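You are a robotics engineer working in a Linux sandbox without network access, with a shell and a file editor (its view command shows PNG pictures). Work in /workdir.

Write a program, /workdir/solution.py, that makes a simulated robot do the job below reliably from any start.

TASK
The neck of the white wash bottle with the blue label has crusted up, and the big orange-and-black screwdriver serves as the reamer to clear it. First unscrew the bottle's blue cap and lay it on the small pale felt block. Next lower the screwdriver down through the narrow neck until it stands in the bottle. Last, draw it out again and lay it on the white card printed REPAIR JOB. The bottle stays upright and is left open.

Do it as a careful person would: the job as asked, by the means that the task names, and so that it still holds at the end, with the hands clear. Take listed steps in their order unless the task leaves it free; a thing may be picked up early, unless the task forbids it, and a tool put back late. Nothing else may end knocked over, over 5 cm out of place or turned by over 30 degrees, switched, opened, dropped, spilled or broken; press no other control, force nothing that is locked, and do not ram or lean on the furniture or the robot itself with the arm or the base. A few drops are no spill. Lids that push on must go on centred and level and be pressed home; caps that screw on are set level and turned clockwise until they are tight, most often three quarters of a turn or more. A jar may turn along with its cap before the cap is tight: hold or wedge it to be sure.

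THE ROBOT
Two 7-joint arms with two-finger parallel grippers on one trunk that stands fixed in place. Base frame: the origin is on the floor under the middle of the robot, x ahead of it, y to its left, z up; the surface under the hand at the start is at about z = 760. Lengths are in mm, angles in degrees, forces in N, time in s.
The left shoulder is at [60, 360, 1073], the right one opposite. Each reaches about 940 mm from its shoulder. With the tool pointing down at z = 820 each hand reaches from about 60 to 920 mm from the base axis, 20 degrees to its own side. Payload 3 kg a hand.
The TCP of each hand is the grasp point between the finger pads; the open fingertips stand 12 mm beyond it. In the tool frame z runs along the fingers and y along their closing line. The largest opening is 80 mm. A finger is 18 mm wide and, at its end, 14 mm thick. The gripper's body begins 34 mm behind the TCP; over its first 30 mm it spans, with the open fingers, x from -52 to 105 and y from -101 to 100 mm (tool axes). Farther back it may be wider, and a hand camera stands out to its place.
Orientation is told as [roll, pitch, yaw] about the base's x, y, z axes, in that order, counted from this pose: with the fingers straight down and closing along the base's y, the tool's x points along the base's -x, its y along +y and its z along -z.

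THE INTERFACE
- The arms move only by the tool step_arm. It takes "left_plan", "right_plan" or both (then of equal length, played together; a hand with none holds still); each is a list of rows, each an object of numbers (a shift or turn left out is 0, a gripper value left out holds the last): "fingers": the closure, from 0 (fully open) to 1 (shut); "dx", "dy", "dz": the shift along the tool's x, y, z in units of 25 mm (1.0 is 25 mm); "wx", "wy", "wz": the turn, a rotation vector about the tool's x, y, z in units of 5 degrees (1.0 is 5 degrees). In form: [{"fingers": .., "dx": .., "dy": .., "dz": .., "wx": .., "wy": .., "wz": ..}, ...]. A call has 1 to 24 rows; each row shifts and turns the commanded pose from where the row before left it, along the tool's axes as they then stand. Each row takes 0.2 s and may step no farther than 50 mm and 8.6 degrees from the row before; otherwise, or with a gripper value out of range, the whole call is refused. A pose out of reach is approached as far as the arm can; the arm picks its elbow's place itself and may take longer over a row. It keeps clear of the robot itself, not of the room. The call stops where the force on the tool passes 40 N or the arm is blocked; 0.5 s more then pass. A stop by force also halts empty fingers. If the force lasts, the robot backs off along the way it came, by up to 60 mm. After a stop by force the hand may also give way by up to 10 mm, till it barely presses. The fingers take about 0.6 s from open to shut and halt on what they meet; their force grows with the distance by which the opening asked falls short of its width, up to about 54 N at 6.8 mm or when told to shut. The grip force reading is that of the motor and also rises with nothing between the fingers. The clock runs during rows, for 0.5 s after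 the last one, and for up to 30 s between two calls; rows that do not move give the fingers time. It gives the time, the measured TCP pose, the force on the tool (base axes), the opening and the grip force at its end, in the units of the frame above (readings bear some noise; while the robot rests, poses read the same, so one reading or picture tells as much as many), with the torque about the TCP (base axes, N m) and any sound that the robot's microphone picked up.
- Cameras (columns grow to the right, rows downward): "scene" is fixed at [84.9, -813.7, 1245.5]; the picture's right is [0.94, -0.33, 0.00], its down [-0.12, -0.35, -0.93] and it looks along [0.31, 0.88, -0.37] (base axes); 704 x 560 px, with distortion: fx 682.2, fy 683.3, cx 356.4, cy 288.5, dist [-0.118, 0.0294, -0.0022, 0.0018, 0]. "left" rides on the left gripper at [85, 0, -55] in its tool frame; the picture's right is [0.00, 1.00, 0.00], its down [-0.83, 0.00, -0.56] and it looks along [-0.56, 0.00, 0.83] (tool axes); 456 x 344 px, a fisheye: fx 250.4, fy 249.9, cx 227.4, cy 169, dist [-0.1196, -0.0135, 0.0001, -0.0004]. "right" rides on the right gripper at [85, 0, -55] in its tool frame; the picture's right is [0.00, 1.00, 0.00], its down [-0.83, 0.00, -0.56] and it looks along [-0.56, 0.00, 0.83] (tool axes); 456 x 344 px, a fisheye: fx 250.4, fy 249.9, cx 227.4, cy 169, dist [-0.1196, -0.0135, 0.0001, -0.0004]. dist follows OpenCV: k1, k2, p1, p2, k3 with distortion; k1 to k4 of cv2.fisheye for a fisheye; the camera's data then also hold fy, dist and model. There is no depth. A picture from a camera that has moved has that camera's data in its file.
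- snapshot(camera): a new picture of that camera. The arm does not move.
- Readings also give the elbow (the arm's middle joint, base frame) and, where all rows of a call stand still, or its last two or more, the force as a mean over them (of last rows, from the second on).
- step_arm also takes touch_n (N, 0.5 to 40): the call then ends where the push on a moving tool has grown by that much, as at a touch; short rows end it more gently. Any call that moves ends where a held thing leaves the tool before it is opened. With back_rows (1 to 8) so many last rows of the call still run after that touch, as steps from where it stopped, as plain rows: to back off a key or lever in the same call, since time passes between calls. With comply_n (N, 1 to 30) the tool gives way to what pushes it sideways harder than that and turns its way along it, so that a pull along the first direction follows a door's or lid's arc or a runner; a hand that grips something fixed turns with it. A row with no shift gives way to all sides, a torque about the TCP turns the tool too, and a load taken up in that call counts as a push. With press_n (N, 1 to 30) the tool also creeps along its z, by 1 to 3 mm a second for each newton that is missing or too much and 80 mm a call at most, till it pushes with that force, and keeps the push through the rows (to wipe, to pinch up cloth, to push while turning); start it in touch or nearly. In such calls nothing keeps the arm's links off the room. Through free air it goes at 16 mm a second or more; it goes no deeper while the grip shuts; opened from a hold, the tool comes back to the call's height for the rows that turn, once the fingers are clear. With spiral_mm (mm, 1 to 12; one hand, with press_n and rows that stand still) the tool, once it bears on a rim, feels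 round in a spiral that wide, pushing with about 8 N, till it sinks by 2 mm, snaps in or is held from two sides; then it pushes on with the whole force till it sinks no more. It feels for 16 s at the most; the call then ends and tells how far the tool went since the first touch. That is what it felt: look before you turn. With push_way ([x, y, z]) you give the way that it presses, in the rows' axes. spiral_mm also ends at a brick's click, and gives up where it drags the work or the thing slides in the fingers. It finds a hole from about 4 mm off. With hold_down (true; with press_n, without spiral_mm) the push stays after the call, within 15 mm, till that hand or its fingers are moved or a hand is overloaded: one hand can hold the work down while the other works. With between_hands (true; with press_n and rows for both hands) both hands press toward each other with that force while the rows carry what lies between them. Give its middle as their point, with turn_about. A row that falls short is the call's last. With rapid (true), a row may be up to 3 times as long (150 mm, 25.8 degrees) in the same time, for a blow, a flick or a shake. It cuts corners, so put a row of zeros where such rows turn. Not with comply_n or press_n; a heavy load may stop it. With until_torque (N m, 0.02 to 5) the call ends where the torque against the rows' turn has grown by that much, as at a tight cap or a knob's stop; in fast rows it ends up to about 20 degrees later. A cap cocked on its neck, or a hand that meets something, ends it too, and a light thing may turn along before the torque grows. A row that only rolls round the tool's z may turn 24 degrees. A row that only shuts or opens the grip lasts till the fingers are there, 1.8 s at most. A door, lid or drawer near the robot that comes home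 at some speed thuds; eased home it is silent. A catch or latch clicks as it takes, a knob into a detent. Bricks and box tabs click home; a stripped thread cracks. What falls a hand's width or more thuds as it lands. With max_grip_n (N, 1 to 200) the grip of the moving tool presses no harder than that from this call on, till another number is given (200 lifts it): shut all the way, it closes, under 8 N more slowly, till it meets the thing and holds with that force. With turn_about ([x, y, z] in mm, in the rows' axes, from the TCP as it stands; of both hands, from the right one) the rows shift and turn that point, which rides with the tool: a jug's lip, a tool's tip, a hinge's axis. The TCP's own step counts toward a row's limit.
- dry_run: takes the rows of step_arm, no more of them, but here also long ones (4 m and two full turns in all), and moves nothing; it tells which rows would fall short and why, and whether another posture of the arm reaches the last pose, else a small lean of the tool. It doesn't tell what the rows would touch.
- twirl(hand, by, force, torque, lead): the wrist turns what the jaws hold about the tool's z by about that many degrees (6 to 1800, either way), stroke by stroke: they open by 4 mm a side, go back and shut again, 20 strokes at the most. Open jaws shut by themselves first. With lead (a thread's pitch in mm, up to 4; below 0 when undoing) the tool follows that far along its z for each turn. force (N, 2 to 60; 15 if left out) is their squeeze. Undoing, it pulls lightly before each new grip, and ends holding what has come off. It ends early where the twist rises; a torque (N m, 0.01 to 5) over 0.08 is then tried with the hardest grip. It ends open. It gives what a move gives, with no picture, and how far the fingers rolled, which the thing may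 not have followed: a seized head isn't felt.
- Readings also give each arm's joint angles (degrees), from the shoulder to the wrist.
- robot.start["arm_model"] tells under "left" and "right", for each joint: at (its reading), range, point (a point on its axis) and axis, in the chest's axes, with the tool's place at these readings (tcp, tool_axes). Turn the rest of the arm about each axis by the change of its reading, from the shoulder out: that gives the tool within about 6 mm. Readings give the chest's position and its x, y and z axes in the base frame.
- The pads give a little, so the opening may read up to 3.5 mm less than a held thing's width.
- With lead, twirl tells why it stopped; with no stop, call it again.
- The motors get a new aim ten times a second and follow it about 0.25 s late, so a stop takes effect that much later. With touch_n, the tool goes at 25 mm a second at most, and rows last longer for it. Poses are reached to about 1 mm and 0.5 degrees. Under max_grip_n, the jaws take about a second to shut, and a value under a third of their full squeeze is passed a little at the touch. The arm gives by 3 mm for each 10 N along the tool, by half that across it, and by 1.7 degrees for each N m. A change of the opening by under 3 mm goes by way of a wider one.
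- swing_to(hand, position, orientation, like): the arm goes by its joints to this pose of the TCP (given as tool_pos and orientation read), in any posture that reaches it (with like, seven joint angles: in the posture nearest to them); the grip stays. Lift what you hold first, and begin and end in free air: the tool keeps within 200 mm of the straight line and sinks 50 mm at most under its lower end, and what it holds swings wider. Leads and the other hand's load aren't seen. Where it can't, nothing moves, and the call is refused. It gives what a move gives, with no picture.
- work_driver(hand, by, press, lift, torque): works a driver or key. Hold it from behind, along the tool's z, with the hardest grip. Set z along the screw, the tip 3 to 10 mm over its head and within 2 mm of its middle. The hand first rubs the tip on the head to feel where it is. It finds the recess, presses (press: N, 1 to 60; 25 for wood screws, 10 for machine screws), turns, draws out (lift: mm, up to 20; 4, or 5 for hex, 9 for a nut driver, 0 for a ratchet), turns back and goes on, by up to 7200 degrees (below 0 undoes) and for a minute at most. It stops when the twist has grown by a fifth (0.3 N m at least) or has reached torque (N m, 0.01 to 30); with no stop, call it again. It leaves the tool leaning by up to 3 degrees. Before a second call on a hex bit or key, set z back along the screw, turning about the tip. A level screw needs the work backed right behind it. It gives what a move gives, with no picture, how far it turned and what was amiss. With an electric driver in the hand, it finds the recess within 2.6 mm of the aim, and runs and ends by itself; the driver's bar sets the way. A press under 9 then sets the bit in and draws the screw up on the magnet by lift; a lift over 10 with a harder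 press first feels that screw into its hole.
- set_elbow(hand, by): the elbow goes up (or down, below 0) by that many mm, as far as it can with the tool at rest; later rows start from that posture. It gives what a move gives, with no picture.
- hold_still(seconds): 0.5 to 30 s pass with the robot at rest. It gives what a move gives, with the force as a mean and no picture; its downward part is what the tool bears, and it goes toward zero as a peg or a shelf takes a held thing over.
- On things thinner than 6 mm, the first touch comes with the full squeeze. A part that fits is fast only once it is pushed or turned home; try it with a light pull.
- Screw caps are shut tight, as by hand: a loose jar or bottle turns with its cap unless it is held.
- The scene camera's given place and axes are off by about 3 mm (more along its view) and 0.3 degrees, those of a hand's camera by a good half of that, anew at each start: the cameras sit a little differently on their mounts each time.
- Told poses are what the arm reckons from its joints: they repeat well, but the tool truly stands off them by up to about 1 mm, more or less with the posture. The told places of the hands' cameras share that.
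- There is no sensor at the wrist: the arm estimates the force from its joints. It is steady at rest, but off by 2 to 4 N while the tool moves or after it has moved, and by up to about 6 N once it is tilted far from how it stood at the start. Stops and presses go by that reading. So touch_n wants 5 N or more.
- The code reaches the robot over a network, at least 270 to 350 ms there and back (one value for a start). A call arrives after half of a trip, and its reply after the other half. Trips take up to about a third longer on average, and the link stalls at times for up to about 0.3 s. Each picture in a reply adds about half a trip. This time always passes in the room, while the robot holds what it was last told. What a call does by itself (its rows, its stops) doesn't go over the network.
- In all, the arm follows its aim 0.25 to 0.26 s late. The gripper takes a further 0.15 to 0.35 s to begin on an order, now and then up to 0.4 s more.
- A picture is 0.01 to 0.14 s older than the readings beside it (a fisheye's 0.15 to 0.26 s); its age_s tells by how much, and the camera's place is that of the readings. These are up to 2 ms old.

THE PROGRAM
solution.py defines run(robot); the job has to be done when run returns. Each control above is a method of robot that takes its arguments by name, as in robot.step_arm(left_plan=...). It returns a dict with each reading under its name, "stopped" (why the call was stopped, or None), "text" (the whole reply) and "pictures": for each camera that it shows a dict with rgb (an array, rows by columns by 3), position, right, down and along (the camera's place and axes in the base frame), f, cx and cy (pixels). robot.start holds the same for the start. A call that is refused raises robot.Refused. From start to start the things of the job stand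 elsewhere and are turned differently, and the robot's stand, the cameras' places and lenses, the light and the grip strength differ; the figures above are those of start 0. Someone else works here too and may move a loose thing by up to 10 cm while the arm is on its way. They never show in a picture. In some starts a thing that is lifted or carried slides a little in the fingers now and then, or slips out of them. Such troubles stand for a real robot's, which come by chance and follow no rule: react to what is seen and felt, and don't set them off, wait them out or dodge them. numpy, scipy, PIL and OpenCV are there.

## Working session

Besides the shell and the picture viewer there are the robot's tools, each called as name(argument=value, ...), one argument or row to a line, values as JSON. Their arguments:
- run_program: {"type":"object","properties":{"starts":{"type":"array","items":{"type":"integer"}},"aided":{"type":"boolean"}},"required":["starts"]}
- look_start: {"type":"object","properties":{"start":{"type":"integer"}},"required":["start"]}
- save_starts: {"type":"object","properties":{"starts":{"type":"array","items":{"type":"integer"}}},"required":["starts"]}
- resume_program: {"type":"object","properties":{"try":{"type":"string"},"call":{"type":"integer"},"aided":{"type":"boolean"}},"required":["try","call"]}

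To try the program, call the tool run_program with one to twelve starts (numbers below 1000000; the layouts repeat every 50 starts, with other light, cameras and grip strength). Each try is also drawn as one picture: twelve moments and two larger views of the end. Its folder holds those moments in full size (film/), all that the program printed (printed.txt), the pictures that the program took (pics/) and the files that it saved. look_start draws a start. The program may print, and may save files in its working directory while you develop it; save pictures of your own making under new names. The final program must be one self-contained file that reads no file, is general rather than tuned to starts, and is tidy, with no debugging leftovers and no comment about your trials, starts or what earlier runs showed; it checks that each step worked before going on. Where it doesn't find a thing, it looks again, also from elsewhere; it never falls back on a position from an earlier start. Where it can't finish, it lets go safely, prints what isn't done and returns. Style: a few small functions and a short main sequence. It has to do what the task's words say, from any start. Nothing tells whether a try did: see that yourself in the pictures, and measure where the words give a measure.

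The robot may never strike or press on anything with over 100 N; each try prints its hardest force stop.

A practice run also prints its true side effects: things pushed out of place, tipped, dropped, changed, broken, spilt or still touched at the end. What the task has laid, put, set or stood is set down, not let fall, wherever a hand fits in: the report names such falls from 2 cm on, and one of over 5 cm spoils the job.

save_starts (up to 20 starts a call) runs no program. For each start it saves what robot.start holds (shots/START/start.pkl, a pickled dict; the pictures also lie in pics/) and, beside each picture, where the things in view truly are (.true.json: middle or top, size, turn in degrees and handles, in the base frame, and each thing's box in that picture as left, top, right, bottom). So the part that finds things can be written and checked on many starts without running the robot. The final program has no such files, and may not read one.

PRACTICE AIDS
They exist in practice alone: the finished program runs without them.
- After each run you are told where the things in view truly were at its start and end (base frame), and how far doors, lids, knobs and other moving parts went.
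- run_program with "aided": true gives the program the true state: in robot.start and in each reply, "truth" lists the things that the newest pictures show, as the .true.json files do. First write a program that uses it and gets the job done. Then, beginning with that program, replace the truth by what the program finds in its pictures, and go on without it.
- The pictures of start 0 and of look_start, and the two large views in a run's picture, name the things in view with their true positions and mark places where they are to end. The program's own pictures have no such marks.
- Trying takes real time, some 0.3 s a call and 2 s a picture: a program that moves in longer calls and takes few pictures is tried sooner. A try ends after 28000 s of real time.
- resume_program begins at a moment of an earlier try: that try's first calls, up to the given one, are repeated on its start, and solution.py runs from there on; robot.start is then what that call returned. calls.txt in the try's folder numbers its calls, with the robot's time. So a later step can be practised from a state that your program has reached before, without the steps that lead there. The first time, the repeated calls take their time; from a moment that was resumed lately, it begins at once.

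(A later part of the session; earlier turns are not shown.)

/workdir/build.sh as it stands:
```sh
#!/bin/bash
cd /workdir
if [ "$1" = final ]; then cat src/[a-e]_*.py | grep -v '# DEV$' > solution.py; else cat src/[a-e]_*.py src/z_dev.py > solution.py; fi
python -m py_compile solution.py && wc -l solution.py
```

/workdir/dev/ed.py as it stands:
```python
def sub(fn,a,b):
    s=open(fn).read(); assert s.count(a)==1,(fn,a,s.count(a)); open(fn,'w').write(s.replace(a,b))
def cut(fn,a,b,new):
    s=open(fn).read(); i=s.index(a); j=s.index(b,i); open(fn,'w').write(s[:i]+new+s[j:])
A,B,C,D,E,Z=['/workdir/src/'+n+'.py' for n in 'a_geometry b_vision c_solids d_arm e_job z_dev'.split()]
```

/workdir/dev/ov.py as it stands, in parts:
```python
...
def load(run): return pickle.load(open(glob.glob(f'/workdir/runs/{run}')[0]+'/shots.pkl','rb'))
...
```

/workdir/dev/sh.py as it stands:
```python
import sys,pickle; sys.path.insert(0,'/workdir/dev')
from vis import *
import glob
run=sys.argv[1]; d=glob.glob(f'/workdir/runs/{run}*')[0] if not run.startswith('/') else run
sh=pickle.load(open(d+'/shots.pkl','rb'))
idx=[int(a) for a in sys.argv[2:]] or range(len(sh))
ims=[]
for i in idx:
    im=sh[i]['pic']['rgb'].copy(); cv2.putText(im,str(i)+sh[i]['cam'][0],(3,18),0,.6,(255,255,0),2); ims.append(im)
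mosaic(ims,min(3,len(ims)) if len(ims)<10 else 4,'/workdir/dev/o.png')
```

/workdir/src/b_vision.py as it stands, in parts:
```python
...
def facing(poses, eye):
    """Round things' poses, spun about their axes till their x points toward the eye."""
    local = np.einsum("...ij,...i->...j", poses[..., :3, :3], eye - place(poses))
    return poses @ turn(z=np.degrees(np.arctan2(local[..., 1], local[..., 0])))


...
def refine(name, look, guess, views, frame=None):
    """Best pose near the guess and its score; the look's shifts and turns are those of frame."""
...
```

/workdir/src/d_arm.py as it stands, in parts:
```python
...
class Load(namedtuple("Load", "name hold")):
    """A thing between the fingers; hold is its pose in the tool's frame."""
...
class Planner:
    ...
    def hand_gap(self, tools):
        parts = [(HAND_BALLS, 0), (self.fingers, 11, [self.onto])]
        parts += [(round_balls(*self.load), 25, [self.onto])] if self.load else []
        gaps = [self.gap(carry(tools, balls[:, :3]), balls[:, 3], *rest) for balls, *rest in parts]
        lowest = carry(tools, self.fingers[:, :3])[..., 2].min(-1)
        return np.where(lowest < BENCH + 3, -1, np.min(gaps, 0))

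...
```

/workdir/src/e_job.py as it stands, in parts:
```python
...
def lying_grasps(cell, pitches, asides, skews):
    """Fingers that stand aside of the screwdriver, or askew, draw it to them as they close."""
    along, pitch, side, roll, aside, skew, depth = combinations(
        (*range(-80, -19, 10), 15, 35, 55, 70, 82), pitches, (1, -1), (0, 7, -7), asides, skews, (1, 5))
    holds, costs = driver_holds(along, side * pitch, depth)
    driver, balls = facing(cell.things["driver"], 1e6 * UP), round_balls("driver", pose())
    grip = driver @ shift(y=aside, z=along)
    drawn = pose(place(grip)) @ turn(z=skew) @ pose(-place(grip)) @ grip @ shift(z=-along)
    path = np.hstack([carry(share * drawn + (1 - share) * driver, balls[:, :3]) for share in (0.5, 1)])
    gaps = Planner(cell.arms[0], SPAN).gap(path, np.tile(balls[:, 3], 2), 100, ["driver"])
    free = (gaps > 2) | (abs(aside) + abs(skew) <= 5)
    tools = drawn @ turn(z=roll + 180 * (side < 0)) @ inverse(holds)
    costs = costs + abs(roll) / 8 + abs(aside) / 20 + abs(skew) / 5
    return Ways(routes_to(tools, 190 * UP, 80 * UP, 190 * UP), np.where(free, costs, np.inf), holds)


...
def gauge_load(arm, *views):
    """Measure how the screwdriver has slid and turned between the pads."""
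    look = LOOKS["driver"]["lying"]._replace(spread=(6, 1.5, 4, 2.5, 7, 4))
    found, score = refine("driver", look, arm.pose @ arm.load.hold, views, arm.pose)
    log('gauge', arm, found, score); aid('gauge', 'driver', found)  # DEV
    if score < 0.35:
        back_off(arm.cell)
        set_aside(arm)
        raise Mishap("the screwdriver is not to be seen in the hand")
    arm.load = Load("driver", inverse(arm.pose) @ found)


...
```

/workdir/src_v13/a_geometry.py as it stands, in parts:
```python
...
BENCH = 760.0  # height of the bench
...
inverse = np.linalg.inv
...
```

```bash
cd /workdir; python - <<'E'
import sys; sys.path.insert(0,'dev')
from ed import *
sub(D,"lowest < BENCH + 3,","lowest < BENCH + 4.5,")
sub(E,"asides, skews, (1, 5))","asides, skews, (2, 6))")
sub(E,"""    found, score = refine("driver", look, arm.pose @ arm.load.hold, views, arm.pose)
""","""    held = arm.pose @ arm.load.hold
    found, score = refine("driver", look, held, views, arm.pose)
""")
sub(E,"""Load("driver", inverse(arm.pose) @ found)""","""Load("driver", inverse(arm.pose) @ facing(found, 1e6 * held[:3, 0]))""")
E
./build.sh; sed -n 1,60p dev/mc3.py
```

```text
1296 solution.py
from top import *
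import vis
def one(a):
    c=scene(*a,'driver'); o=str(a)
    for op in (SPAN,80):
        try: p,load,_=plan_pick(c,'driver','bottle',op)
        except Blocked: continue
        new=p.route[2]@load.hold; ch=inverse(facing(c.things['driver'],1e6*UP))@facing(new,1e6*UP)
        return o+f' open{op} '+dh(load.hold)+f' skew{length(rotation_vector(ch)):.0f} '+d(p),[top(c,p.route[2],op,o,[new])]
    return o+' !!stuck',[top(c,label=o+' stuck')]
from mc4 import L
if __name__=='__main__':
    with Pool(2) as p: R=p.map(one,L)
    for o,_ in R: print(o)
    print({k:sum(k in o for o,_ in R) for k in ('open56','open80','!!')})
    vis.mosaic([im for o,ims in sorted(R,key=lambda r:'!!' not in r[0]) for im in ims][:20],5,'/workdir/dev/o.png')
```

```bash
cd /workdir/dev; time python mc3.py | tail -45 | cut -c1-110 | grep -E "stuck|open56'|'!!'"
```

```text
(1, 0) !!stuck
(2, 2) !!stuck
(6, 1) !!stuck
(7, 3) !!stuck
(14, 1) !!stuck
(16, 3) !!stuck
(17, 0) !!stuck
(17, 1) !!stuck
(22, 5) !!stuck
(22, 6) !!stuck
(30, 2) !!stuck
(31, 6) !!stuck
(33, 5) !!stuck
{'open56': 0, 'open80': 28, '!!': 13}
real	2m45.604s
user	4m55.014s
sys	0m6.969s
```

run_program(
  starts=[118,119,120,121,122,123,124,125,126,127,128,129],
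  aided=true,
)

```text
start 118: the program ran to its end; ended at 123 s after 56 calls; force stops 0; side effects: none; picture: runs/023_start118/film.png
truly, at the start (base frame, mm): board wash bottle middle [322.0, 165.0, 839.0], turned -65.0 degrees; felt polishing block middle [318.0, 276.0, 772.0], turned -112.0 degrees; cross screwdriver middle [431.0, 90.0, 775.0], turned -78.0 degrees; wash bottle top [322.0, 165.0, 764.0], turned -65.0 degrees; index card middle [321.0, -13.0, 761.0], turned -76.0 degrees; ultrasonic bath lid middle [579.0, 70.0, 883.0], turned to -0.0 degrees (shut 0.0, open 105.0); blue bottle cap middle [322.0, 165.0, 913.0], turned -65.0 degrees; clear glass guard middle [425.0, 350.0, 769.0], turned 87.0 degrees; gold phone middle [425.0, 350.0, 764.0], turned 87.0 degrees; curing box lid middle [580.0, 340.0, 836.0], turned to -0.0 degrees (shut 0.0, open 105.0); steel ultrasonic bath middle [580.0, 70.0, 820.0], turned 90.0 degrees; curing box key middle [516.0, 310.0, 785.0], slid to -0.0 (shut 0.0, open 2.0); steel ultrasonic bath plug middle [823.0, 70.0, 860.0], turned -90.0 degrees; ultrasonic bath key middle [526.0, 40.0, 787.0], slid to -0.0 (shut 0.0, open 2.0); white UV curing box middle [580.0, 340.0, 794.0], turned 90.0 degrees; toothbrush middle [440.0, 550.0, 768.0], turned 90.0 degrees
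truly, at the end (base frame, mm): board wash bottle middle [322.0, 165.0, 839.0], turned -65.0 degrees; felt polishing block middle [318.0, 276.0, 772.0], turned -112.0 degrees; cross screwdriver middle [431.0, 90.0, 775.0], turned -78.0 degrees; wash bottle top [322.0, 165.0, 764.0], turned -65.0 degrees; index card middle [321.0, -13.0, 761.0], turned -76.0 degrees; mics drawer middle [727.0, -444.0, 944.0], slid to 0.0 (shut 0.0, open 95.0); ports drawer middle [727.0, -527.0, 944.0], slid to 0.0 (shut 0.0, open 95.0)
truly, parts that move: ultrasonic bath lid turns from 0 (shut) to 105 (open) degrees: -0 at the start, -0 to -0 on the way, -0 at the end; curing box lid turns from 0 (shut) to 105 (open) degrees: -0 at the start, -0 to -0 on the way, -0 at the end; curing box key slides from 0 (shut) to 2 (open) mm: -0 at the start, -0 to -0 on the way, -0 at the end; ultrasonic bath key slides from 0 (shut) to 2 (open) mm: -0 at the start, -0 to -0 on the way, -0 at the end; battery charger key slides from 0 (shut) to 2 (open) mm: -0 at the start, -0 to -0 on the way, -0 at the end; mics drawer slides from 0 (shut) to 95 (open) mm: 0 at the start, 0 to 0 on the way, 0 at the end; ports drawer slides from 0 (shut) to 95 (open) mm: 0 at the start, 0 to 0 on the way, 0 at the end
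While trying to unscrew the cap and lay it on the felt block: the left hand fell short: stopped in row 7 (left hand): the arm was blocked (hand on something outside); the commanded pose is now the measured one.
While trying to unscrew the cap and lay it on the felt block: the left hand fell short: stopped in row 7 (left hand): the arm was blocked (hand on something outside); the commanded pose is now the measured one.
While trying to unscrew the cap and lay it on the felt block: the left hand fell short: stopped in row 7 (left hand): the arm was blocked (hand on something outside); the commanded pose is now the measured one.
While trying to unscrew the cap and lay it on the felt block: the left hand fell short: stopped in row 7 (left hand): the arm was blocked (hand on something outside); the commanded pose is now the measured one.
While trying to unscrew the cap and lay it on the felt block: the left hand fell short: stopped in row 7 (left hand): the arm was blocked (hand on something outside); the commanded pose is now the measured one.
While trying to unscrew the cap and lay it on the felt block: the left hand fell short: stopped in row 7 (left hand): the arm was blocked (hand on something outside); the commanded pose is now the measured one.
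While trying to unscrew the cap and lay it on the felt block: the left hand fell short: stopped in row 7 (left hand): the arm was blocked (hand on something outside); the commanded pose is now the measured one.
While trying to unscrew the cap and lay it on the felt block: the left hand fell short: stopped in row 7 (left hand): the arm was blocked (hand on something outside); the commanded pose is now the measured one.
While trying to unscrew the cap and lay it on the felt block: the left hand fell short: stopped in row 7 (left hand): the arm was blocked (hand on something outside); the commanded pose is now the measured one.
Not done: unscrew the cap and lay it on the felt block; stand the screwdriver in the bottle; draw the screwdriver out and lay it on the card; see that everything is still in its place

start 119: the program ran to its end; ended at 284 s after 127 calls; force stops 0; side effects: none; picture: runs/023_start119/film.png
truly, at the start (base frame, mm): board wash bottle middle [412.0, 22.0, 839.0], turned -22.0 degrees; felt polishing block middle [317.0, 187.0, 772.0], turned 28.0 degrees; cross screwdriver middle [369.0, 106.0, 775.0], turned 2.0 degrees; wash bottle top [412.0, 22.0, 764.0], turned -22.0 degrees; index card middle [300.0, -134.0, 761.0], turned -88.0 degrees; blue screen heater middle [580.0, -200.0, 800.0], turned 90.0 degrees; blue screen heater plug middle [823.0, -200.0, 860.0], turned -90.0 degrees; screen heater key middle [504.0, -230.0, 788.0], slid to -0.0 (shut 0.0, open 2.0); ultrasonic bath lid middle [579.0, 70.0, 883.0], turned to -0.0 degrees (shut 0.0, open 105.0); blue bottle cap middle [412.0, 22.0, 913.0], turned -22.0 degrees; curing box lid middle [580.0, 340.0, 836.0], turned to -0.0 degrees (shut 0.0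, open 105.0); mics drawer middle [727.0, -443.0, 944.0], slid to 0.0 (shut 0.0, open 95.0); blue screen heater cord middle [749.0, -191.0, 775.0]; white UV curing box plug middle [823.0, 340.0, 860.0], turned -90.0 degrees; white UV curing box middle [580.0, 340.0, 794.0], turned 90.0 degrees; cameras drawer middle [727.0, -443.0, 866.0], slid to 0.0 (shut 0.0, open 95.0)
truly, at the end (base frame, mm): board wash bottle middle [414.0, 23.0, 839.0], turned -16.0 degrees; felt polishing block middle [317.0, 187.0, 772.0], turned 28.0 degrees; cross screwdriver middle [296.0, -151.0, 774.0], turned -91.0 degrees; wash bottle top [414.0, 23.0, 764.0], turned -16.0 degrees; index card middle [300.0, -134.0, 761.0], turned -88.0 degrees; mics drawer middle [727.0, -443.0, 944.0], slid to 0.0 (shut 0.0, open 95.0); ports drawer middle [727.0, -526.0, 944.0], slid to 0.0 (shut 0.0, open 95.0)
truly, parts that move: screen heater key slides from 0 (shut) to 2 (open) mm: -0 at the start, -0 to -0 on the way, -0 at the end; ultrasonic bath lid turns from 0 (shut) to 105 (open) degrees: -0 at the start, -0 to -0 on the way, -0 at the end; curing box lid turns from 0 (shut) to 105 (open) degrees: -0 at the start, -0 to -0 on the way, -0 at the end; mics drawer slides from 0 (shut) to 95 (open) mm: 0 at the start, 0 to 0 on the way, 0 at the end; cameras drawer slides from 0 (shut) to 95 (open) mm: 0 at the start, 0 to 0 on the way, 0 at the end; curing box key slides from 0 (shut) to 2 (open) mm: -0 at the start, -0 to -0 on the way, -0 at the end; ports drawer slides from 0 (shut) to 95 (open) mm: 0 at the start, 0 to 0 on the way, 0 at the end; ultrasonic bath key slides from 0 (shut) to 2 (open) mm: -0 at the start, -0 to -0 on the way, -0 at the end
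While trying to stand the screwdriver in the bottle: the driver slipped out of the right hand.
Done.

start 120: the program ran to its end; ended at 246 s after 108 calls; force stops 0; side effects: none; picture: runs/023_start120/film.png
truly, at the start (base frame, mm): board wash bottle middle [376.0, 23.0, 839.0], turned -139.0 degrees; felt polishing block middle [275.0, 56.0, 772.0], turned 142.0 degrees; cross screwdriver middle [360.0, 139.0, 775.0], turned 8.0 degrees; wash bottle top [376.0, 23.0, 764.0], turned -139.0 degrees; index card middle [285.0, -70.0, 761.0], turned 90.0 degrees; mics drawer middle [677.0, -393.0, 944.0], slid to 0.0 (shut 0.0, open 95.0); curing box lid middle [530.0, 390.0, 836.0], turned to -0.0 degrees (shut 0.0, open 105.0); white UV curing box plug middle [773.0, 390.0, 860.0], turned -90.0 degrees; cameras drawer middle [677.0, -393.0, 866.0], slid to 0.0 (shut 0.0, open 95.0); ports drawer middle [677.0, -476.0, 944.0], slid to 0.0 (shut 0.0, open 95.0); white UV curing box middle [530.0, 390.0, 794.0], turned 90.0 degrees; blue screen heater plug middle [773.0, -150.0, 860.0], turned -90.0 degrees; grey spares cabinet middle [682.0, -435.0, 880.0], turned 90.0 degrees; ultrasonic bath lid middle [529.0, 120.0, 883.0], turned to -0.0 degrees (shut 0.0, open 105.0); curing box key middle [466.0, 360.0, 785.0], slid to -0.0 (shut 0.0, open 2.0); blue screen heater middle [530.0, -150.0, 800.0], turned 90.0 degrees
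truly, at the end (base frame, mm): board wash bottle middle [377.0, 21.0, 839.0], turned -140.0 degrees; felt polishing block middle [275.0, 56.0, 772.0], turned 142.0 degrees; cross screwdriver middle [278.0, -86.0, 774.0], turned -108.0 degrees; wash bottle top [377.0, 21.0, 764.0], turned -140.0 degrees; index card middle [285.0, -70.0, 761.0], turned 90.0 degrees; ports drawer middle [677.0, -476.0, 944.0], slid to 0.0 (shut 0.0, open 95.0); mics drawer middle [677.0, -393.0, 944.0], slid to 0.0 (shut 0.0, open 95.0)
truly, parts that move: mics drawer slides from 0 (shut) to 95 (open) mm: 0 at the start, 0 to 0 on the way, 0 at the end; curing box lid turns from 0 (shut) to 105 (open) degrees: -0 at the start, -0 to -0 on the way, -0 at the end; cameras drawer slides from 0 (shut) to 95 (open) mm: 0 at the start, 0 to 0 on the way, 0 at the end; ports drawer slides from 0 (shut) to 95 (open) mm: 0 at the start, 0 to 0 on the way, 0 at the end; ultrasonic bath lid turns from 0 (shut) to 105 (open) degrees: -0 at the start, -0 to -0 on the way, -0 at the end; curing box key slides from 0 (shut) to 2 (open) mm: -0 at the start, -0 to -0 on the way, -0 at the end; ultrasonic bath key slides from 0 (shut) to 2 (open) mm: -0 at the start, -0 to -0 on the way, -0 at the end; battery charger key slides from 0 (shut) to 2 (open) mm: -0 at the start, -0 to -0 on the way, -0 at the end
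Done.

start 121: the program ran to its end; ended at 304 s after 135 calls; force stops 0; side effects: none; picture: runs/023_start121/film.png
truly, at the start (base frame, mm): board wash bottle middle [421.0, -8.0, 839.0], turned 146.0 degrees; felt polishing block middle [403.0, 139.0, 772.0], turned 108.0 degrees; cross screwdriver middle [470.0, 150.0, 775.0], turned 90.0 degrees; wash bottle top [421.0, -8.0, 764.0], turned 146.0 degrees; index card middle [385.0, -120.0, 761.0], turned 90.0 degrees; curing box lid middle [630.0, 340.0, 836.0], turned to -0.0 degrees (shut 0.0, open 105.0); screen heater key middle [553.0, -230.0, 788.0], slid to -0.0 (shut 0.0, open 2.0); ultrasonic bath lid middle [629.0, 70.0, 883.0], turned to -0.0 degrees (shut 0.0, open 105.0); blue screen heater middle [630.0, -200.0, 800.0], turned 90.0 degrees; curing box key middle [566.0, 310.0, 785.0], slid to -0.0 (shut 0.0, open 2.0); blue bottle cap middle [421.0, -8.0, 913.0], turned 146.0 degrees; cracked screen middle [465.0, -230.0, 768.0], turned 94.0 degrees; red broken phone middle [465.0, -230.0, 763.0], turned 94.0 degrees; clear glass guard middle [475.0, 350.0, 769.0], turned 87.0 degrees; white UV curing box middle [630.0, 340.0, 794.0], turned 90.0 degrees; gold phone middle [475.0, 350.0, 764.0], turned 87.0 degrees
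truly, at the end (base frame, mm): board wash bottle middle [421.0, -6.0, 839.0], turned 145.0 degrees; felt polishing block middle [403.0, 139.0, 772.0], turned 108.0 degrees; cross screwdriver middle [397.0, -107.0, 775.0], turned 49.0 degrees; wash bottle top [421.0, -6.0, 764.0], turned 145.0 degrees; index card middle [385.0, -119.0, 761.0], turned 90.0 degrees; mics drawer middle [777.0, -444.0, 944.0], slid to 0.0 (shut 0.0, open 95.0)
truly, parts that move: curing box lid turns from 0 (shut) to 105 (open) degrees: -0 at the start, -0 to -0 on the way, -0 at the end; screen heater key slides from 0 (shut) to 2 (open) mm: -0 at the start, -0 to -0 on the way, -0 at the end; ultrasonic bath lid turns from 0 (shut) to 105 (open) degrees: -0 at the start, -0 to -0 on the way, -0 at the end; curing box key slides from 0 (shut) to 2 (open) mm: -0 at the start, -0 to -0 on the way, -0 at the end; ultrasonic bath key slides from 0 (shut) to 2 (open) mm: -0 at the start, -0 to -0 on the way, -0 at the end; battery charger key slides from 0 (shut) to 2 (open) mm: -0 at the start, -0 to -0 on the way, -0 at the end; mics drawer slides from 0 (shut) to 95 (open) mm: 0 at the start, 0 to 0 on the way, 0 at the end; cameras drawer slides from 0 (shut) to 95 (open) mm: 0 at the start, 0 to 0 on the way, 0 at the end
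While trying to unscrew the cap and lay it on the felt block: the left arm cannot swing: it found no way there; nothing moved.
While trying to unscrew the cap and lay it on the felt block: the left arm cannot swing: it found no way there; nothing moved.
Done.

start 122: the program ran to its end; ended at 311 s after 131 calls; force stops 0; side effects: none; picture: runs/023_start122/film.png
truly, at the start (base frame, mm): board wash bottle middle [467.0, -89.0, 839.0], turned 78.0 degrees; felt polishing block middle [379.0, 58.0, 772.0], turned -48.0 degrees; cross screwdriver middle [470.0, 100.0, 775.0], turned 90.0 degrees; wash bottle top [467.0, -89.0, 764.0], turned 78.0 degrees; index card middle [385.0, -170.0, 761.0], turned 90.0 degrees; blue bottle cap middle [467.0, -89.0, 913.0], turned 78.0 degrees; ultrasonic bath lid middle [629.0, 20.0, 883.0], turned to -0.0 degrees (shut 0.0, open 105.0); screen heater key middle [553.0, -280.0, 788.0], slid to -0.0 (shut 0.0, open 2.0); blue screen heater middle [630.0, -250.0, 800.0], turned 90.0 degrees; cracked screen middle [465.0, -280.0, 768.0], turned 94.0 degrees; red broken phone middle [465.0, -280.0, 763.0], turned 94.0 degrees; curing box lid middle [630.0, 290.0, 836.0], turned to -0.0 degrees (shut 0.0, open 105.0); mics drawer middle [777.0, -494.0, 944.0], slid to 0.0 (shut 0.0, open 95.0); curing box key middle [566.0, 260.0, 785.0], slid to -0.0 (shut 0.0, open 2.0); steel ultrasonic bath middle [630.0, 20.0, 820.0], turned 90.0 degrees; ultrasonic bath key middle [576.0, -10.0, 787.0], slid to -0.0 (shut 0.0, open 2.0)
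truly, at the end (base frame, mm): board wash bottle middle [467.0, -89.0, 839.0], turned 77.0 degrees; felt polishing block middle [379.0, 58.0, 772.0], turned -48.0 degrees; cross screwdriver middle [372.0, -185.0, 777.0], turned -105.0 degrees; wash bottle top [467.0, -89.0, 764.0], turned 77.0 degrees; index card middle [385.0, -170.0, 761.0], turned 90.0 degrees; mics drawer middle [777.0, -494.0, 944.0], slid to 0.0 (shut 0.0, open 95.0)
truly, parts that move: ultrasonic bath lid turns from 0 (shut) to 105 (open) degrees: -0 at the start, -0 to -0 on the way, -0 at the end; screen heater key slides from 0 (shut) to 2 (open) mm: -0 at the start, -0 to -0 on the way, -0 at the end; curing box lid turns from 0 (shut) to 105 (open) degrees: -0 at the start, -0 to -0 on the way, -0 at the end; mics drawer slides from 0 (shut) to 95 (open) mm: 0 at the start, 0 to 0 on the way, 0 at the end; curing box key slides from 0 (shut) to 2 (open) mm: -0 at the start, -0 to -0 on the way, -0 at the end; ultrasonic bath key slides from 0 (shut) to 2 (open) mm: -0 at the start, -0 to -0 on the way, -0 at the end; battery charger key slides from 0 (shut) to 2 (open) mm: -0 at the start, -0 to -0 on the way, -0 at the end; top bench drawer slides from 0 (shut) to 360 (open) mm: 0 at the start, 0 to 0 on the way, 0 at the end
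While trying to unscrew the cap and lay it on the felt block: the left arm cannot swing: it found no way there; nothing moved.
While trying to unscrew the cap and lay it on the felt block: the left arm cannot swing: it found no way there; nothing moved.
Done.

start 123: the program ran to its end; ended at 256 s after 107 calls; force stops 0; side effects: none; picture: runs/023_start123/film.png
truly, at the start (base frame, mm): board wash bottle middle [415.0, -5.0, 839.0], turned -34.0 degrees; felt polishing block middle [380.0, 259.0, 772.0], turned 70.0 degrees; cross screwdriver middle [393.0, 81.0, 775.0], turned 8.0 degrees; wash bottle top [415.0, -5.0, 764.0], turned -34.0 degrees; index card middle [385.0, -120.0, 761.0], turned 90.0 degrees; blue bottle cap middle [415.0, -5.0, 913.0], turned -34.0 degrees; ultrasonic bath lid middle [629.0, 70.0, 883.0], turned to -0.0 degrees (shut 0.0, open 105.0); screen heater key middle [554.0, -230.0, 788.0], slid to -0.0 (shut 0.0, open 2.0); blue screen heater middle [630.0, -200.0, 800.0], turned 90.0 degrees; cracked screen middle [465.0, -230.0, 768.0], turned 94.0 degrees; red broken phone middle [465.0, -230.0, 763.0], turned 94.0 degrees; curing box lid middle [630.0, 340.0, 836.0], turned to -0.0 degrees (shut 0.0, open 105.0); curing box key middle [566.0, 310.0, 785.0], slid to -0.0 (shut 0.0, open 2.0); steel ultrasonic bath middle [630.0, 70.0, 820.0], turned 90.0 degrees; mics drawer middle [777.0, -443.0, 944.0], slid to 0.0 (shut 0.0, open 95.0); ultrasonic bath key middle [576.0, 40.0, 787.0], slid to -0.0 (shut 0.0, open 2.0)
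truly, at the end (base frame, mm): board wash bottle middle [415.0, -4.0, 839.0], turned -34.0 degrees; felt polishing block middle [380.0, 259.0, 772.0], turned 70.0 degrees; cross screwdriver middle [396.0, -108.0, 774.0], turned 43.0 degrees; wash bottle top [415.0, -4.0, 764.0], turned -34.0 degrees; index card middle [385.0, -120.0, 761.0], turned 90.0 degrees; mics drawer middle [777.0, -443.0, 944.0], slid to 0.0 (shut 0.0, open 95.0)
truly, parts that move: ultrasonic bath lid turns from 0 (shut) to 105 (open) degrees: -0 at the start, -0 to -0 on the way, -0 at the end; screen heater key slides from 0 (shut) to 2 (open) mm: -0 at the start, -0 to -0 on the way, -0 at the end; curing box lid turns from 0 (shut) to 105 (open) degrees: -0 at the start, -0 to -0 on the way, -0 at the end; curing box key slides from 0 (shut) to 2 (open) mm: -0 at the start, -0 to -0 on the way, -0 at the end; mics drawer slides from 0 (shut) to 95 (open) mm: 0 at the start, 0 to 0 on the way, 0 at the end; ultrasonic bath key slides from 0 (shut) to 2 (open) mm: -0 at the start, -0 to -0 on the way, -0 at the end; battery charger key slides from 0 (shut) to 2 (open) mm: -0 at the start, -0 to -0 on the way, -0 at the end; ports drawer slides from 0 (shut) to 95 (open) mm: 0 at the start, 0 to 0 on the way, 0 at the end
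Done.

start 124: the program ran to its end; ended at 318 s after 143 calls; force stops 0; side effects: none; picture: runs/023_start124/film.png
truly, at the start (base frame, mm): board wash bottle middle [387.0, -61.0, 839.0], turned -36.0 degrees; felt polishing block middle [327.0, 363.0, 772.0], turned 171.0 degrees; cross screwdriver middle [365.0, 128.0, 775.0], turned -150.0 degrees; wash bottle top [387.0, -61.0, 764.0], turned -36.0 degrees; index card middle [335.0, -170.0, 761.0], turned 90.0 degrees; ultrasonic bath lid middle [579.0, 20.0, 883.0], turned to -0.0 degrees (shut 0.0, open 105.0); curing box lid middle [580.0, 290.0, 836.0], turned to -0.0 degrees (shut 0.0, open 105.0); curing box key middle [516.0, 260.0, 785.0], slid to -0.0 (shut 0.0, open 2.0); white UV curing box middle [580.0, 290.0, 794.0], turned 90.0 degrees; steel ultrasonic bath middle [580.0, 20.0, 820.0], turned 90.0 degrees; blue bottle cap middle [387.0, -61.0, 913.0], turned -36.0 degrees; blue screen heater middle [580.0, -250.0, 800.0], turned 90.0 degrees; clear glass guard middle [425.0, 300.0, 769.0], turned 87.0 degrees; ultrasonic bath key middle [526.0, -10.0, 787.0], slid to -0.0 (shut 0.0, open 2.0); screen heater key middle [504.0, -280.0, 788.0], slid to -0.0 (shut 0.0, open 2.0); gold phone middle [425.0, 300.0, 764.0], turned 87.0 degrees
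truly, at the end (base frame, mm): board wash bottle middle [387.0, -62.0, 839.0], turned -37.0 degrees; felt polishing block middle [327.0, 363.0, 772.0], turned 171.0 degrees; cross screwdriver middle [323.0, -186.0, 775.0], turned -87.0 degrees; wash bottle top [387.0, -62.0, 764.0], turned -37.0 degrees; index card middle [335.0, -170.0, 761.0], turned 90.0 degrees; mics drawer middle [727.0, -493.0, 944.0], slid to 0.0 (shut 0.0, open 95.0); ports drawer middle [727.0, -576.0, 944.0], slid to 0.0 (shut 0.0, open 95.0)
truly, parts that move: ultrasonic bath lid turns from 0 (shut) to 105 (open) degrees: -0 at the start, -0 to -0 on the way, -0 at the end; curing box lid turns from 0 (shut) to 105 (open) degrees: -0 at the start, -0 to -0 on the way, -0 at the end; curing box key slides from 0 (shut) to 2 (open) mm: -0 at the start, -0 to -0 on the way, -0 at the end; ultrasonic bath key slides from 0 (shut) to 2 (open) mm: -0 at the start, -0 to -0 on the way, -0 at the end; screen heater key slides from 0 (shut) to 2 (open) mm: -0 at the start, -0 to -0 on the way, -0 at the end; mics drawer slides from 0 (shut) to 95 (open) mm: 0 at the start, 0 to 0 on the way, 0 at the end; battery charger key slides from 0 (shut) to 2 (open) mm: -0 at the start, -0 to -0 on the way, -0 at the end; ports drawer slides from 0 (shut) to 95 (open) mm: 0 at the start, 0 to 0 on the way, 0 at the end
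While trying to stand the screwdriver in the bottle: a thing has moved.
While trying to stand the screwdriver in the bottle: a thing has moved.
Done.

start 125: the program ran to its end; ended at 253 s after 115 calls; force stops 0; side effects: none; picture: runs/023_start125/film.png
truly, at the start (base frame, mm): board wash bottle middle [390.0, 83.0, 839.0], turned 31.0 degrees; felt polishing block middle [352.0, 248.0, 772.0], turned -105.0 degrees; cross screwdriver middle [493.0, 131.0, 775.0], turned -88.0 degrees; wash bottle top [390.0, 83.0, 764.0], turned 31.0 degrees; index card middle [383.0, -46.0, 761.0], turned 33.0 degrees; blue bottle cap middle [390.0, 83.0, 913.0], turned 31.0 degrees; ultrasonic bath lid middle [629.0, 70.0, 883.0], turned to -0.0 degrees (shut 0.0, open 105.0); curing box lid middle [630.0, 340.0, 836.0], turned to -0.0 degrees (shut 0.0, open 105.0); clear glass guard middle [475.0, 350.0, 769.0], turned 87.0 degrees; blue screen heater middle [630.0, -200.0, 800.0], turned 90.0 degrees; gold phone middle [475.0, 350.0, 764.0], turned 87.0 degrees; screen heater key middle [554.0, -230.0, 788.0], slid to -0.0 (shut 0.0, open 2.0); ultrasonic bath key middle [576.0, 40.0, 787.0], slid to -0.0 (shut 0.0, open 2.0); white UV curing box middle [630.0, 340.0, 794.0], turned 90.0 degrees; steel ultrasonic bath middle [630.0, 70.0, 820.0], turned 90.0 degrees; blue screen heater plug middle [873.0, -200.0, 860.0], turned -90.0 degrees
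truly, at the end (base frame, mm): board wash bottle middle [390.0, 83.0, 839.0], turned 32.0 degrees; felt polishing block middle [352.0, 248.0, 772.0], turned -105.0 degrees; cross screwdriver middle [397.0, -41.0, 774.0], turned 31.0 degrees; wash bottle top [390.0, 83.0, 764.0], turned 32.0 degrees; index card middle [383.0, -46.0, 761.0], turned 33.0 degrees
truly, parts that move: ultrasonic bath lid turns from 0 (shut) to 105 (open) degrees: -0 at the start, -0 to -0 on the way, -0 at the end; curing box lid turns from 0 (shut) to 105 (open) degrees: -0 at the start, -0 to -0 on the way, -0 at the end; screen heater key slides from 0 (shut) to 2 (open) mm: -0 at the start, -0 to -0 on the way, -0 at the end; ultrasonic bath key slides from 0 (shut) to 2 (open) mm: -0 at the start, -0 to -0 on the way, -0 at the end; curing box key slides from 0 (shut) to 2 (open) mm: -0 at the start, -0 to -0 on the way, -0 at the end; battery charger key slides from 0 (shut) to 2 (open) mm: -0 at the start, -0 to -0 on the way, -0 at the end; mics drawer slides from 0 (shut) to 95 (open) mm: 0 at the start, 0 to 0 on the way, 0 at the end; top bench drawer slides from 0 (shut) to 360 (open) mm: 0 at the start, 0 to 0 on the way, 0 at the end
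While trying to stand the screwdriver in the bottle: the driver slipped out of the right hand.
Done.

start 126: the program ran to its end; ended at 237 s after 87 calls; force stops 0; side effects: none; picture: runs/023_start126/film.png
truly, at the start (base frame, mm): board wash bottle middle [493.0, -88.0, 839.0], turned 42.0 degrees; felt polishing block middle [345.0, 156.0, 772.0], turned 46.0 degrees; cross screwdriver middle [493.0, 137.0, 775.0], turned 84.0 degrees; wash bottle top [493.0, -88.0, 764.0], turned 42.0 degrees; index card middle [378.0, 23.0, 761.0], turned 77.0 degrees; ultrasonic bath lid middle [629.0, 70.0, 883.0], turned to -0.0 degrees (shut 0.0, open 105.0); blue bottle cap middle [493.0, -88.0, 913.0], turned 42.0 degrees; steel ultrasonic bath middle [630.0, 70.0, 820.0], turned 90.0 degrees; curing box lid middle [630.0, 340.0, 836.0], turned to -0.0 degrees (shut 0.0, open 105.0); ultrasonic bath key middle [576.0, 40.0, 787.0], slid to -0.0 (shut 0.0, open 2.0); curing box key middle [566.0, 310.0, 785.0], slid to -0.0 (shut 0.0, open 2.0); white UV curing box middle [630.0, 340.0, 794.0], turned 90.0 degrees; screen heater key middle [554.0, -230.0, 788.0], slid to -0.0 (shut 0.0, open 2.0); blue screen heater middle [630.0, -200.0, 800.0], turned 90.0 degrees; cracked screen middle [465.0, -230.0, 768.0], turned 94.0 degrees; red broken phone middle [465.0, -230.0, 763.0], turned 94.0 degrees
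truly, at the end (base frame, mm): board wash bottle middle [494.0, -87.0, 839.0], turned 43.0 degrees; felt polishing block middle [345.0, 156.0, 772.0], turned 46.0 degrees; cross screwdriver middle [517.0, 88.0, 775.0], turned 84.0 degrees; wash bottle top [494.0, -87.0, 764.0], turned 43.0 degrees; index card middle [378.0, 23.0, 761.0], turned 77.0 degrees
truly, parts that move: ultrasonic bath lid turns from 0 (shut) to 105 (open) degrees: -0 at the start, -0 to -0 on the way, -0 at the end; curing box lid turns from 0 (shut) to 105 (open) degrees: -0 at the start, -0 to -0 on the way, -0 at the end; ultrasonic bath key slides from 0 (shut) to 2 (open) mm: -0 at the start, -0 to -0 on the way, -0 at the end; curing box key slides from 0 (shut) to 2 (open) mm: -0 at the start, -0 to -0 on the way, -0 at the end; screen heater key slides from 0 (shut) to 2 (open) mm: -0 at the start, -0 to -0 on the way, -0 at the end; battery charger key slides from 0 (shut) to 2 (open) mm: -0 at the start, -0 to -0 on the way, -0 at the end; mics drawer slides from 0 (shut) to 95 (open) mm: 0 at the start, 0 to 0 on the way, 0 at the end; top bench drawer slides from 0 (shut) to 360 (open) mm: 0 at the start, 0 to 0 on the way, 0 at the end
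While trying to stand the screwdriver in the bottle: the left hand met something on its way to the driver.
While trying to stand the screwdriver in the bottle: there is no way to pick up the driver.
While trying to stand the screwdriver in the bottle: there is no way to pick up the driver.
While trying to stand the screwdriver in the bottle: there is no way to pick up the driver.
While trying to stand the screwdriver in the bottle: there is no way to pick up the driver.
While trying to stand the screwdriver in the bottle: there is no way to pick up the driver.
While trying to stand the screwdriver in the bottle: there is no way to pick up the driver.
While trying to stand the screwdriver in the bottle: there is no way to pick up the driver.
While trying to stand the screwdriver in the bottle: there is no way to pick up the driver.
Not done: stand the screwdriver in the bottle; draw the screwdriver out and lay it on the card; see that everything is still in its place

start 127: the program ran to its end; ended at 260 s after 117 calls; force stops 0; side effects: none; picture: runs/023_start127/film.png
truly, at the start (base frame, mm): board wash bottle middle [435.0, -121.0, 839.0], turned -3.0 degrees; felt polishing block middle [409.0, 141.0, 772.0], turned -30.0 degrees; cross screwdriver middle [363.0, 32.0, 775.0], turned 166.0 degrees; wash bottle top [435.0, -121.0, 764.0], turned -3.0 degrees; index card middle [335.0, -170.0, 761.0], turned 90.0 degrees; mics drawer middle [727.0, -494.0, 944.0], slid to 0.0 (shut 0.0, open 95.0); blue bottle cap middle [435.0, -121.0, 913.0], turned -3.0 degrees; ports drawer middle [727.0, -577.0, 944.0], slid to 0.0 (shut 0.0, open 95.0); cameras drawer middle [727.0, -494.0, 866.0], slid to 0.0 (shut 0.0, open 95.0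); grey spares cabinet middle [732.0, -535.0, 880.0], turned 90.0 degrees; ultrasonic bath lid middle [579.0, 20.0, 883.0], turned to -0.0 degrees (shut 0.0, open 105.0); speakers drawer middle [727.0, -577.0, 866.0], slid to 0.0 (shut 0.0, open 95.0); screen heater key middle [503.0, -280.0, 788.0], slid to -0.0 (shut 0.0, open 2.0); blue screen heater middle [580.0, -250.0, 800.0], turned 90.0 degrees; ultrasonic bath key middle [526.0, -10.0, 787.0], slid to -0.0 (shut 0.0, open 2.0); screws drawer middle [727.0, -494.0, 788.0], slid to 0.0 (shut 0.0, open 95.0)
truly, at the end (base frame, mm): board wash bottle middle [435.0, -120.0, 839.0], turned -3.0 degrees; felt polishing block middle [409.0, 141.0, 772.0], turned -30.0 degrees; cross screwdriver middle [327.0, -184.0, 778.0], turned -121.0 degrees; wash bottle top [435.0, -120.0, 764.0], turned -3.0 degrees; index card middle [335.0, -170.0, 761.0], turned 90.0 degrees; mics drawer middle [727.0, -494.0, 944.0], slid to 0.0 (shut 0.0, open 95.0); ports drawer middle [727.0, -577.0, 944.0], slid to 0.0 (shut 0.0, open 95.0)
truly, parts that move: mics drawer slides from 0 (shut) to 95 (open) mm: 0 at the start, 0 to 0 on the way, 0 at the end; ports drawer slides from 0 (shut) to 95 (open) mm: 0 at the start, 0 to 0 on the way, 0 at the end; cameras drawer slides from 0 (shut) to 95 (open) mm: 0 at the start, 0 to 0 on the way, 0 at the end; ultrasonic bath lid turns from 0 (shut) to 105 (open) degrees: -0 at the start, -0 to -0 on the way, -0 at the end; speakers drawer slides from 0 (shut) to 95 (open) mm: 0 at the start, 0 to 0 on the way, 0 at the end; screen heater key slides from 0 (shut) to 2 (open) mm: -0 at the start, -0 to -0 on the way, -0 at the end; ultrasonic bath key slides from 0 (shut) to 2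 (open) mm: -0 at the start, -0 to -0 on the way, -0 at the end; screws drawer slides from 0 (shut) to 95 (open) mm: 0 at the start, 0 to 0 on the way, 0 at the end
Done.

start 128: the program ran to its end; ended at 290 s after 113 calls; force stops 0; side effects: none; picture: runs/023_start128/film.png
truly, at the start (base frame, mm): board wash bottle middle [295.0, 17.0, 839.0], turned -119.0 degrees; felt polishing block middle [244.0, 395.0, 772.0], turned 6.0 degrees; cross screwdriver middle [322.0, 123.0, 775.0], turned 20.0 degrees; wash bottle top [295.0, 17.0, 764.0], turned -119.0 degrees; index card middle [285.0, -120.0, 761.0], turned 90.0 degrees; mics drawer middle [677.0, -443.0, 944.0], slid to 0.0 (shut 0.0, open 95.0); curing box lid middle [530.0, 340.0, 836.0], turned to -0.0 degrees (shut 0.0, open 105.0); blue screen heater plug middle [773.0, -200.0, 860.0], turned -90.0 degrees; blue screen heater middle [530.0, -200.0, 800.0], turned 90.0 degrees; ultrasonic bath lid middle [529.0, 70.0, 883.0], turned to -0.0 degrees (shut 0.0, open 105.0); cameras drawer middle [677.0, -443.0, 866.0], slid to 0.0 (shut 0.0, open 95.0); white UV curing box middle [530.0, 340.0, 794.0], turned 90.0 degrees; blue screen heater cord middle [699.0, -191.0, 775.0]; screen heater key middle [454.0, -230.0, 788.0], slid to -0.0 (shut 0.0, open 2.0); ports drawer middle [677.0, -526.0, 944.0], slid to 0.0 (shut 0.0, open 95.0); grey spares cabinet middle [682.0, -485.0, 880.0], turned 90.0 degrees
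truly, at the end (base frame, mm): board wash bottle middle [295.0, 18.0, 839.0], turned -118.0 degrees; felt polishing block middle [244.0, 395.0, 772.0], turned 6.0 degrees; cross screwdriver middle [274.0, -133.0, 777.0], turned -121.0 degrees; wash bottle top [295.0, 18.0, 764.0], turned -118.0 degrees; index card middle [285.0, -119.0, 761.0], turned 90.0 degrees; mics drawer middle [677.0, -443.0, 944.0], slid to 0.0 (shut 0.0, open 95.0); ports drawer middle [677.0, -526.0, 944.0], slid to 0.0 (shut 0.0, open 95.0)
truly, parts that move: mics drawer slides from 0 (shut) to 95 (open) mm: 0 at the start, 0 to 0 on the way, 0 at the end; curing box lid turns from 0 (shut) to 105 (open) degrees: -0 at the start, -0 to -0 on the way, -0 at the end; ultrasonic bath lid turns from 0 (shut) to 105 (open) degrees: -0 at the start, -0 to -0 on the way, -0 at the end; cameras drawer slides from 0 (shut) to 95 (open) mm: 0 at the start, 0 to 0 on the way, 0 at the end; screen heater key slides from 0 (shut) to 2 (open) mm: -0 at the start, -0 to -0 on the way, -0 at the end; ports drawer slides from 0 (shut) to 95 (open) mm: 0 at the start, 0 to 0 on the way, 0 at the end; ultrasonic bath key slides from 0 (shut) to 2 (open) mm: -0 at the start, -0 to -0 on the way, -0 at the end; curing box key slides from 0 (shut) to 2 (open) mm: -0 at the start, -0 to -0 on the way, -0 at the end
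Done.

start 129: the program ran to its end; ended at 240 s after 104 calls; force stops 0; side effects: none; picture: runs/023_start129/film.png
truly, at the start (base frame, mm): board wash bottle middle [318.0, -49.0, 839.0], turned 4.0 degrees; felt polishing block middle [323.0, 94.0, 772.0], turned 81.0 degrees; cross screwdriver middle [420.0, 150.0, 775.0], turned 90.0 degrees; wash bottle top [318.0, -49.0, 764.0], turned 4.0 degrees; index card middle [310.0, -272.0, 761.0], turned 87.0 degrees; ultrasonic bath lid middle [579.0, 70.0, 883.0], turned to -0.0 degrees (shut 0.0, open 105.0); screen heater key middle [504.0, -230.0, 788.0], slid to -0.0 (shut 0.0, open 2.0); steel ultrasonic bath middle [580.0, 70.0, 820.0], turned 90.0 degrees; mics drawer middle [727.0, -443.0, 944.0], slid to 0.0 (shut 0.0, open 95.0); ultrasonic bath key middle [526.0, 40.0, 787.0], slid to -0.0 (shut 0.0, open 2.0); cracked screen middle [415.0, -230.0, 768.0], turned 94.0 degrees; blue bottle cap middle [318.0, -49.0, 913.0], turned 4.0 degrees; blue screen heater middle [580.0, -200.0, 800.0], turned 90.0 degrees; red broken phone middle [415.0, -230.0, 763.0], turned 94.0 degrees; ports drawer middle [727.0, -526.0, 944.0], slid to 0.0 (shut 0.0, open 95.0); cameras drawer middle [727.0, -443.0, 866.0], slid to 0.0 (shut 0.0, open 95.0)
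truly, at the end (base frame, mm): board wash bottle middle [317.0, -50.0, 839.0], turned 3.0 degrees; felt polishing block middle [323.0, 94.0, 772.0], turned 81.0 degrees; cross screwdriver middle [321.0, -255.0, 777.0], turned 90.0 degrees; wash bottle top [317.0, -50.0, 764.0], turned 3.0 degrees; index card middle [311.0, -272.0, 761.0], turned 87.0 degrees; mics drawer middle [727.0, -443.0, 944.0], slid to 0.0 (shut 0.0, open 95.0); ports drawer middle [727.0, -526.0, 944.0], slid to 0.0 (shut 0.0, open 95.0)
truly, parts that move: ultrasonic bath lid turns from 0 (shut) to 105 (open) degrees: -0 at the start, -0 to -0 on the way, -0 at the end; screen heater key slides from 0 (shut) to 2 (open) mm: -0 at the start, -0 to -0 on the way, -0 at the end; mics drawer slides from 0 (shut) to 95 (open) mm: 0 at the start, 0 to 0 on the way, 0 at the end; ultrasonic bath key slides from 0 (shut) to 2 (open) mm: -0 at the start, -0 to -0 on the way, -0 at the end; ports drawer slides from 0 (shut) to 95 (open) mm: 0 at the start, 0 to 0 on the way, 0 at the end; cameras drawer slides from 0 (shut) to 95 (open) mm: 0 at the start, 0 to 0 on the way, 0 at the end; curing box lid turns from 0 (shut) to 105 (open) degrees: -0 at the start, -0 to -0 on the way, -0 at the end; curing box key slides from 0 (shut) to 2 (open) mm: -0 at the start, -0 to -0 on the way, -0 at the end
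Done.
```

```bash
cd /workdir; grep -v -E "err |recognise" runs/023_start118/log.txt | cut -c1-200 | sed -n 10,40p; python dev/sh.py 023_start118 2 3 4
```

```text
  7.4 swing L [390 283 987] [-29 13 13 136 46 108 24] off 1.16 
  7.4 look 2 L t 18.70
  7.6 slide L [351 216 822] miss 42.15 0.22 [-23 29 14 140 48 91 13] F [-3 -2 2] stopped in row 7 (left hand): the arm was blocked (hand on something outside); the commanded pose is now the measured o
  7.6 PRINT While trying to unscrew the cap and lay it on the felt block: the left hand fell short: stopped in row 7 (left hand): the arm was blocked (hand on something outside); the commanded pose is
  7.6 slide L [390 283 987] miss 0.70 0.36 [-28 13 12 136 46 108 24] F [-1 -2 0] 
  9.9 enter L cost 8.66 [323.2 168.5 822.2 | 48 -83 46] gap 3.62 links 15.41 [-20 35 20 143 55 81 9]
 10.0 look 3 L t 24.30
 10.1 slide L [350 216 822] miss 41.20 0.13 [-22 29 13 140 49 91 13] F [-2 -2 -1] stopped in row 7 (left hand): the arm was blocked (hand on something outside); the commanded pose is now the measured 
 10.1 PRINT While trying to unscrew the cap and lay it on the felt block: the left hand fell short: stopped in row 7 (left hand): the arm was blocked (hand on something outside); the commanded pose is
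 10.1 slide L [388 281 987] miss 0.36 0.10 [-27 13 11 137 47 108 24] F [-3 -2 1] 
 10.8 enter L cost 7.08 [408.6 163.1 1129.5 | -0 -142 -0] gap 210.54 links 73.17 [-3 -6 23 115 15 106 20]
 10.8 swing L [409 163 1129] [-8 -6 28 115 15 106 19] off 4.97 
 10.8 look 4 L t 34.80
 13.2 enter L cost 9.06 [324.6 170.1 822.2 | 48 -83 46] gap 3.58 links 14.18 [-20 35 19 142 55 81 9]
 13.2 swing L [390 283 987] [-25 13 9 136 47 108 24] off 3.59 
 13.2 look 5 L t 39.50
 13.4 slide L [350 216 822] miss 41.17 0.13 [-22 29 13 140 48 91 13] F [-3 -2 1] stopped in row 7 (left hand): the arm was blocked (hand on something outside); the commanded pose is now the measured o
 13.4 PRINT While trying to unscrew the cap and lay it on the felt block: the left hand fell short: stopped in row 7 (left hand): the arm was blocked (hand on something outside); the commanded pose is
 13.4 slide L [390 283 987] miss 0.54 0.27 [-27 13 11 136 46 108 24] F [-2 -2 -1] 
 14.1 enter L cost 7.07 [408.5 163.5 1129.5 | -0 -142 -0] gap 210.54 links 73.17 [-3 -6 23 115 15 106 20]
 14.1 swing L [409 164 1129] [-8 -6 28 115 15 107 19] off 4.96 
 14.1 look 6 L t 47.60
 16.5 enter L cost 9.06 [324.6 170.2 822.2 | 48 -83 46] gap 3.58 links 14.17 [-20 35 19 142 55 81 9]
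 16.5 swing L [390 283 987] [-25 13 9 136 47 109 23] off 3.57 
 16.6 look 7 L t 53.20
 16.7 slide L [350 216 822] miss 33.55 0.41 [-22 31 13 138 49 90 13] F [-2 -2 0] stopped in row 7 (left hand): the arm was blocked (hand on something outside); the commanded pose is now the measured o
 16.7 PRINT While trying to unscrew the cap and lay it on the felt block: the left hand fell short: stopped in row 7 (left hand): the arm was blocked (hand on something outside); the commanded pose is
 16.7 slide L [390 283 987] miss 0.62 0.23 [-27 13 11 136 46 108 24] F [-2 -2 0] 
 17.2 enter L cost 7.08 [408.6 163.0 1129.5 | -0 -142 -0] gap 210.54 links 73.17 [-3 -6 23 115 15 106 20]
 17.2 swing L [409 163 1129] [-8 -6 28 115 15 106 20] off 4.98 
 17.2 look 8 L t 61.10
```

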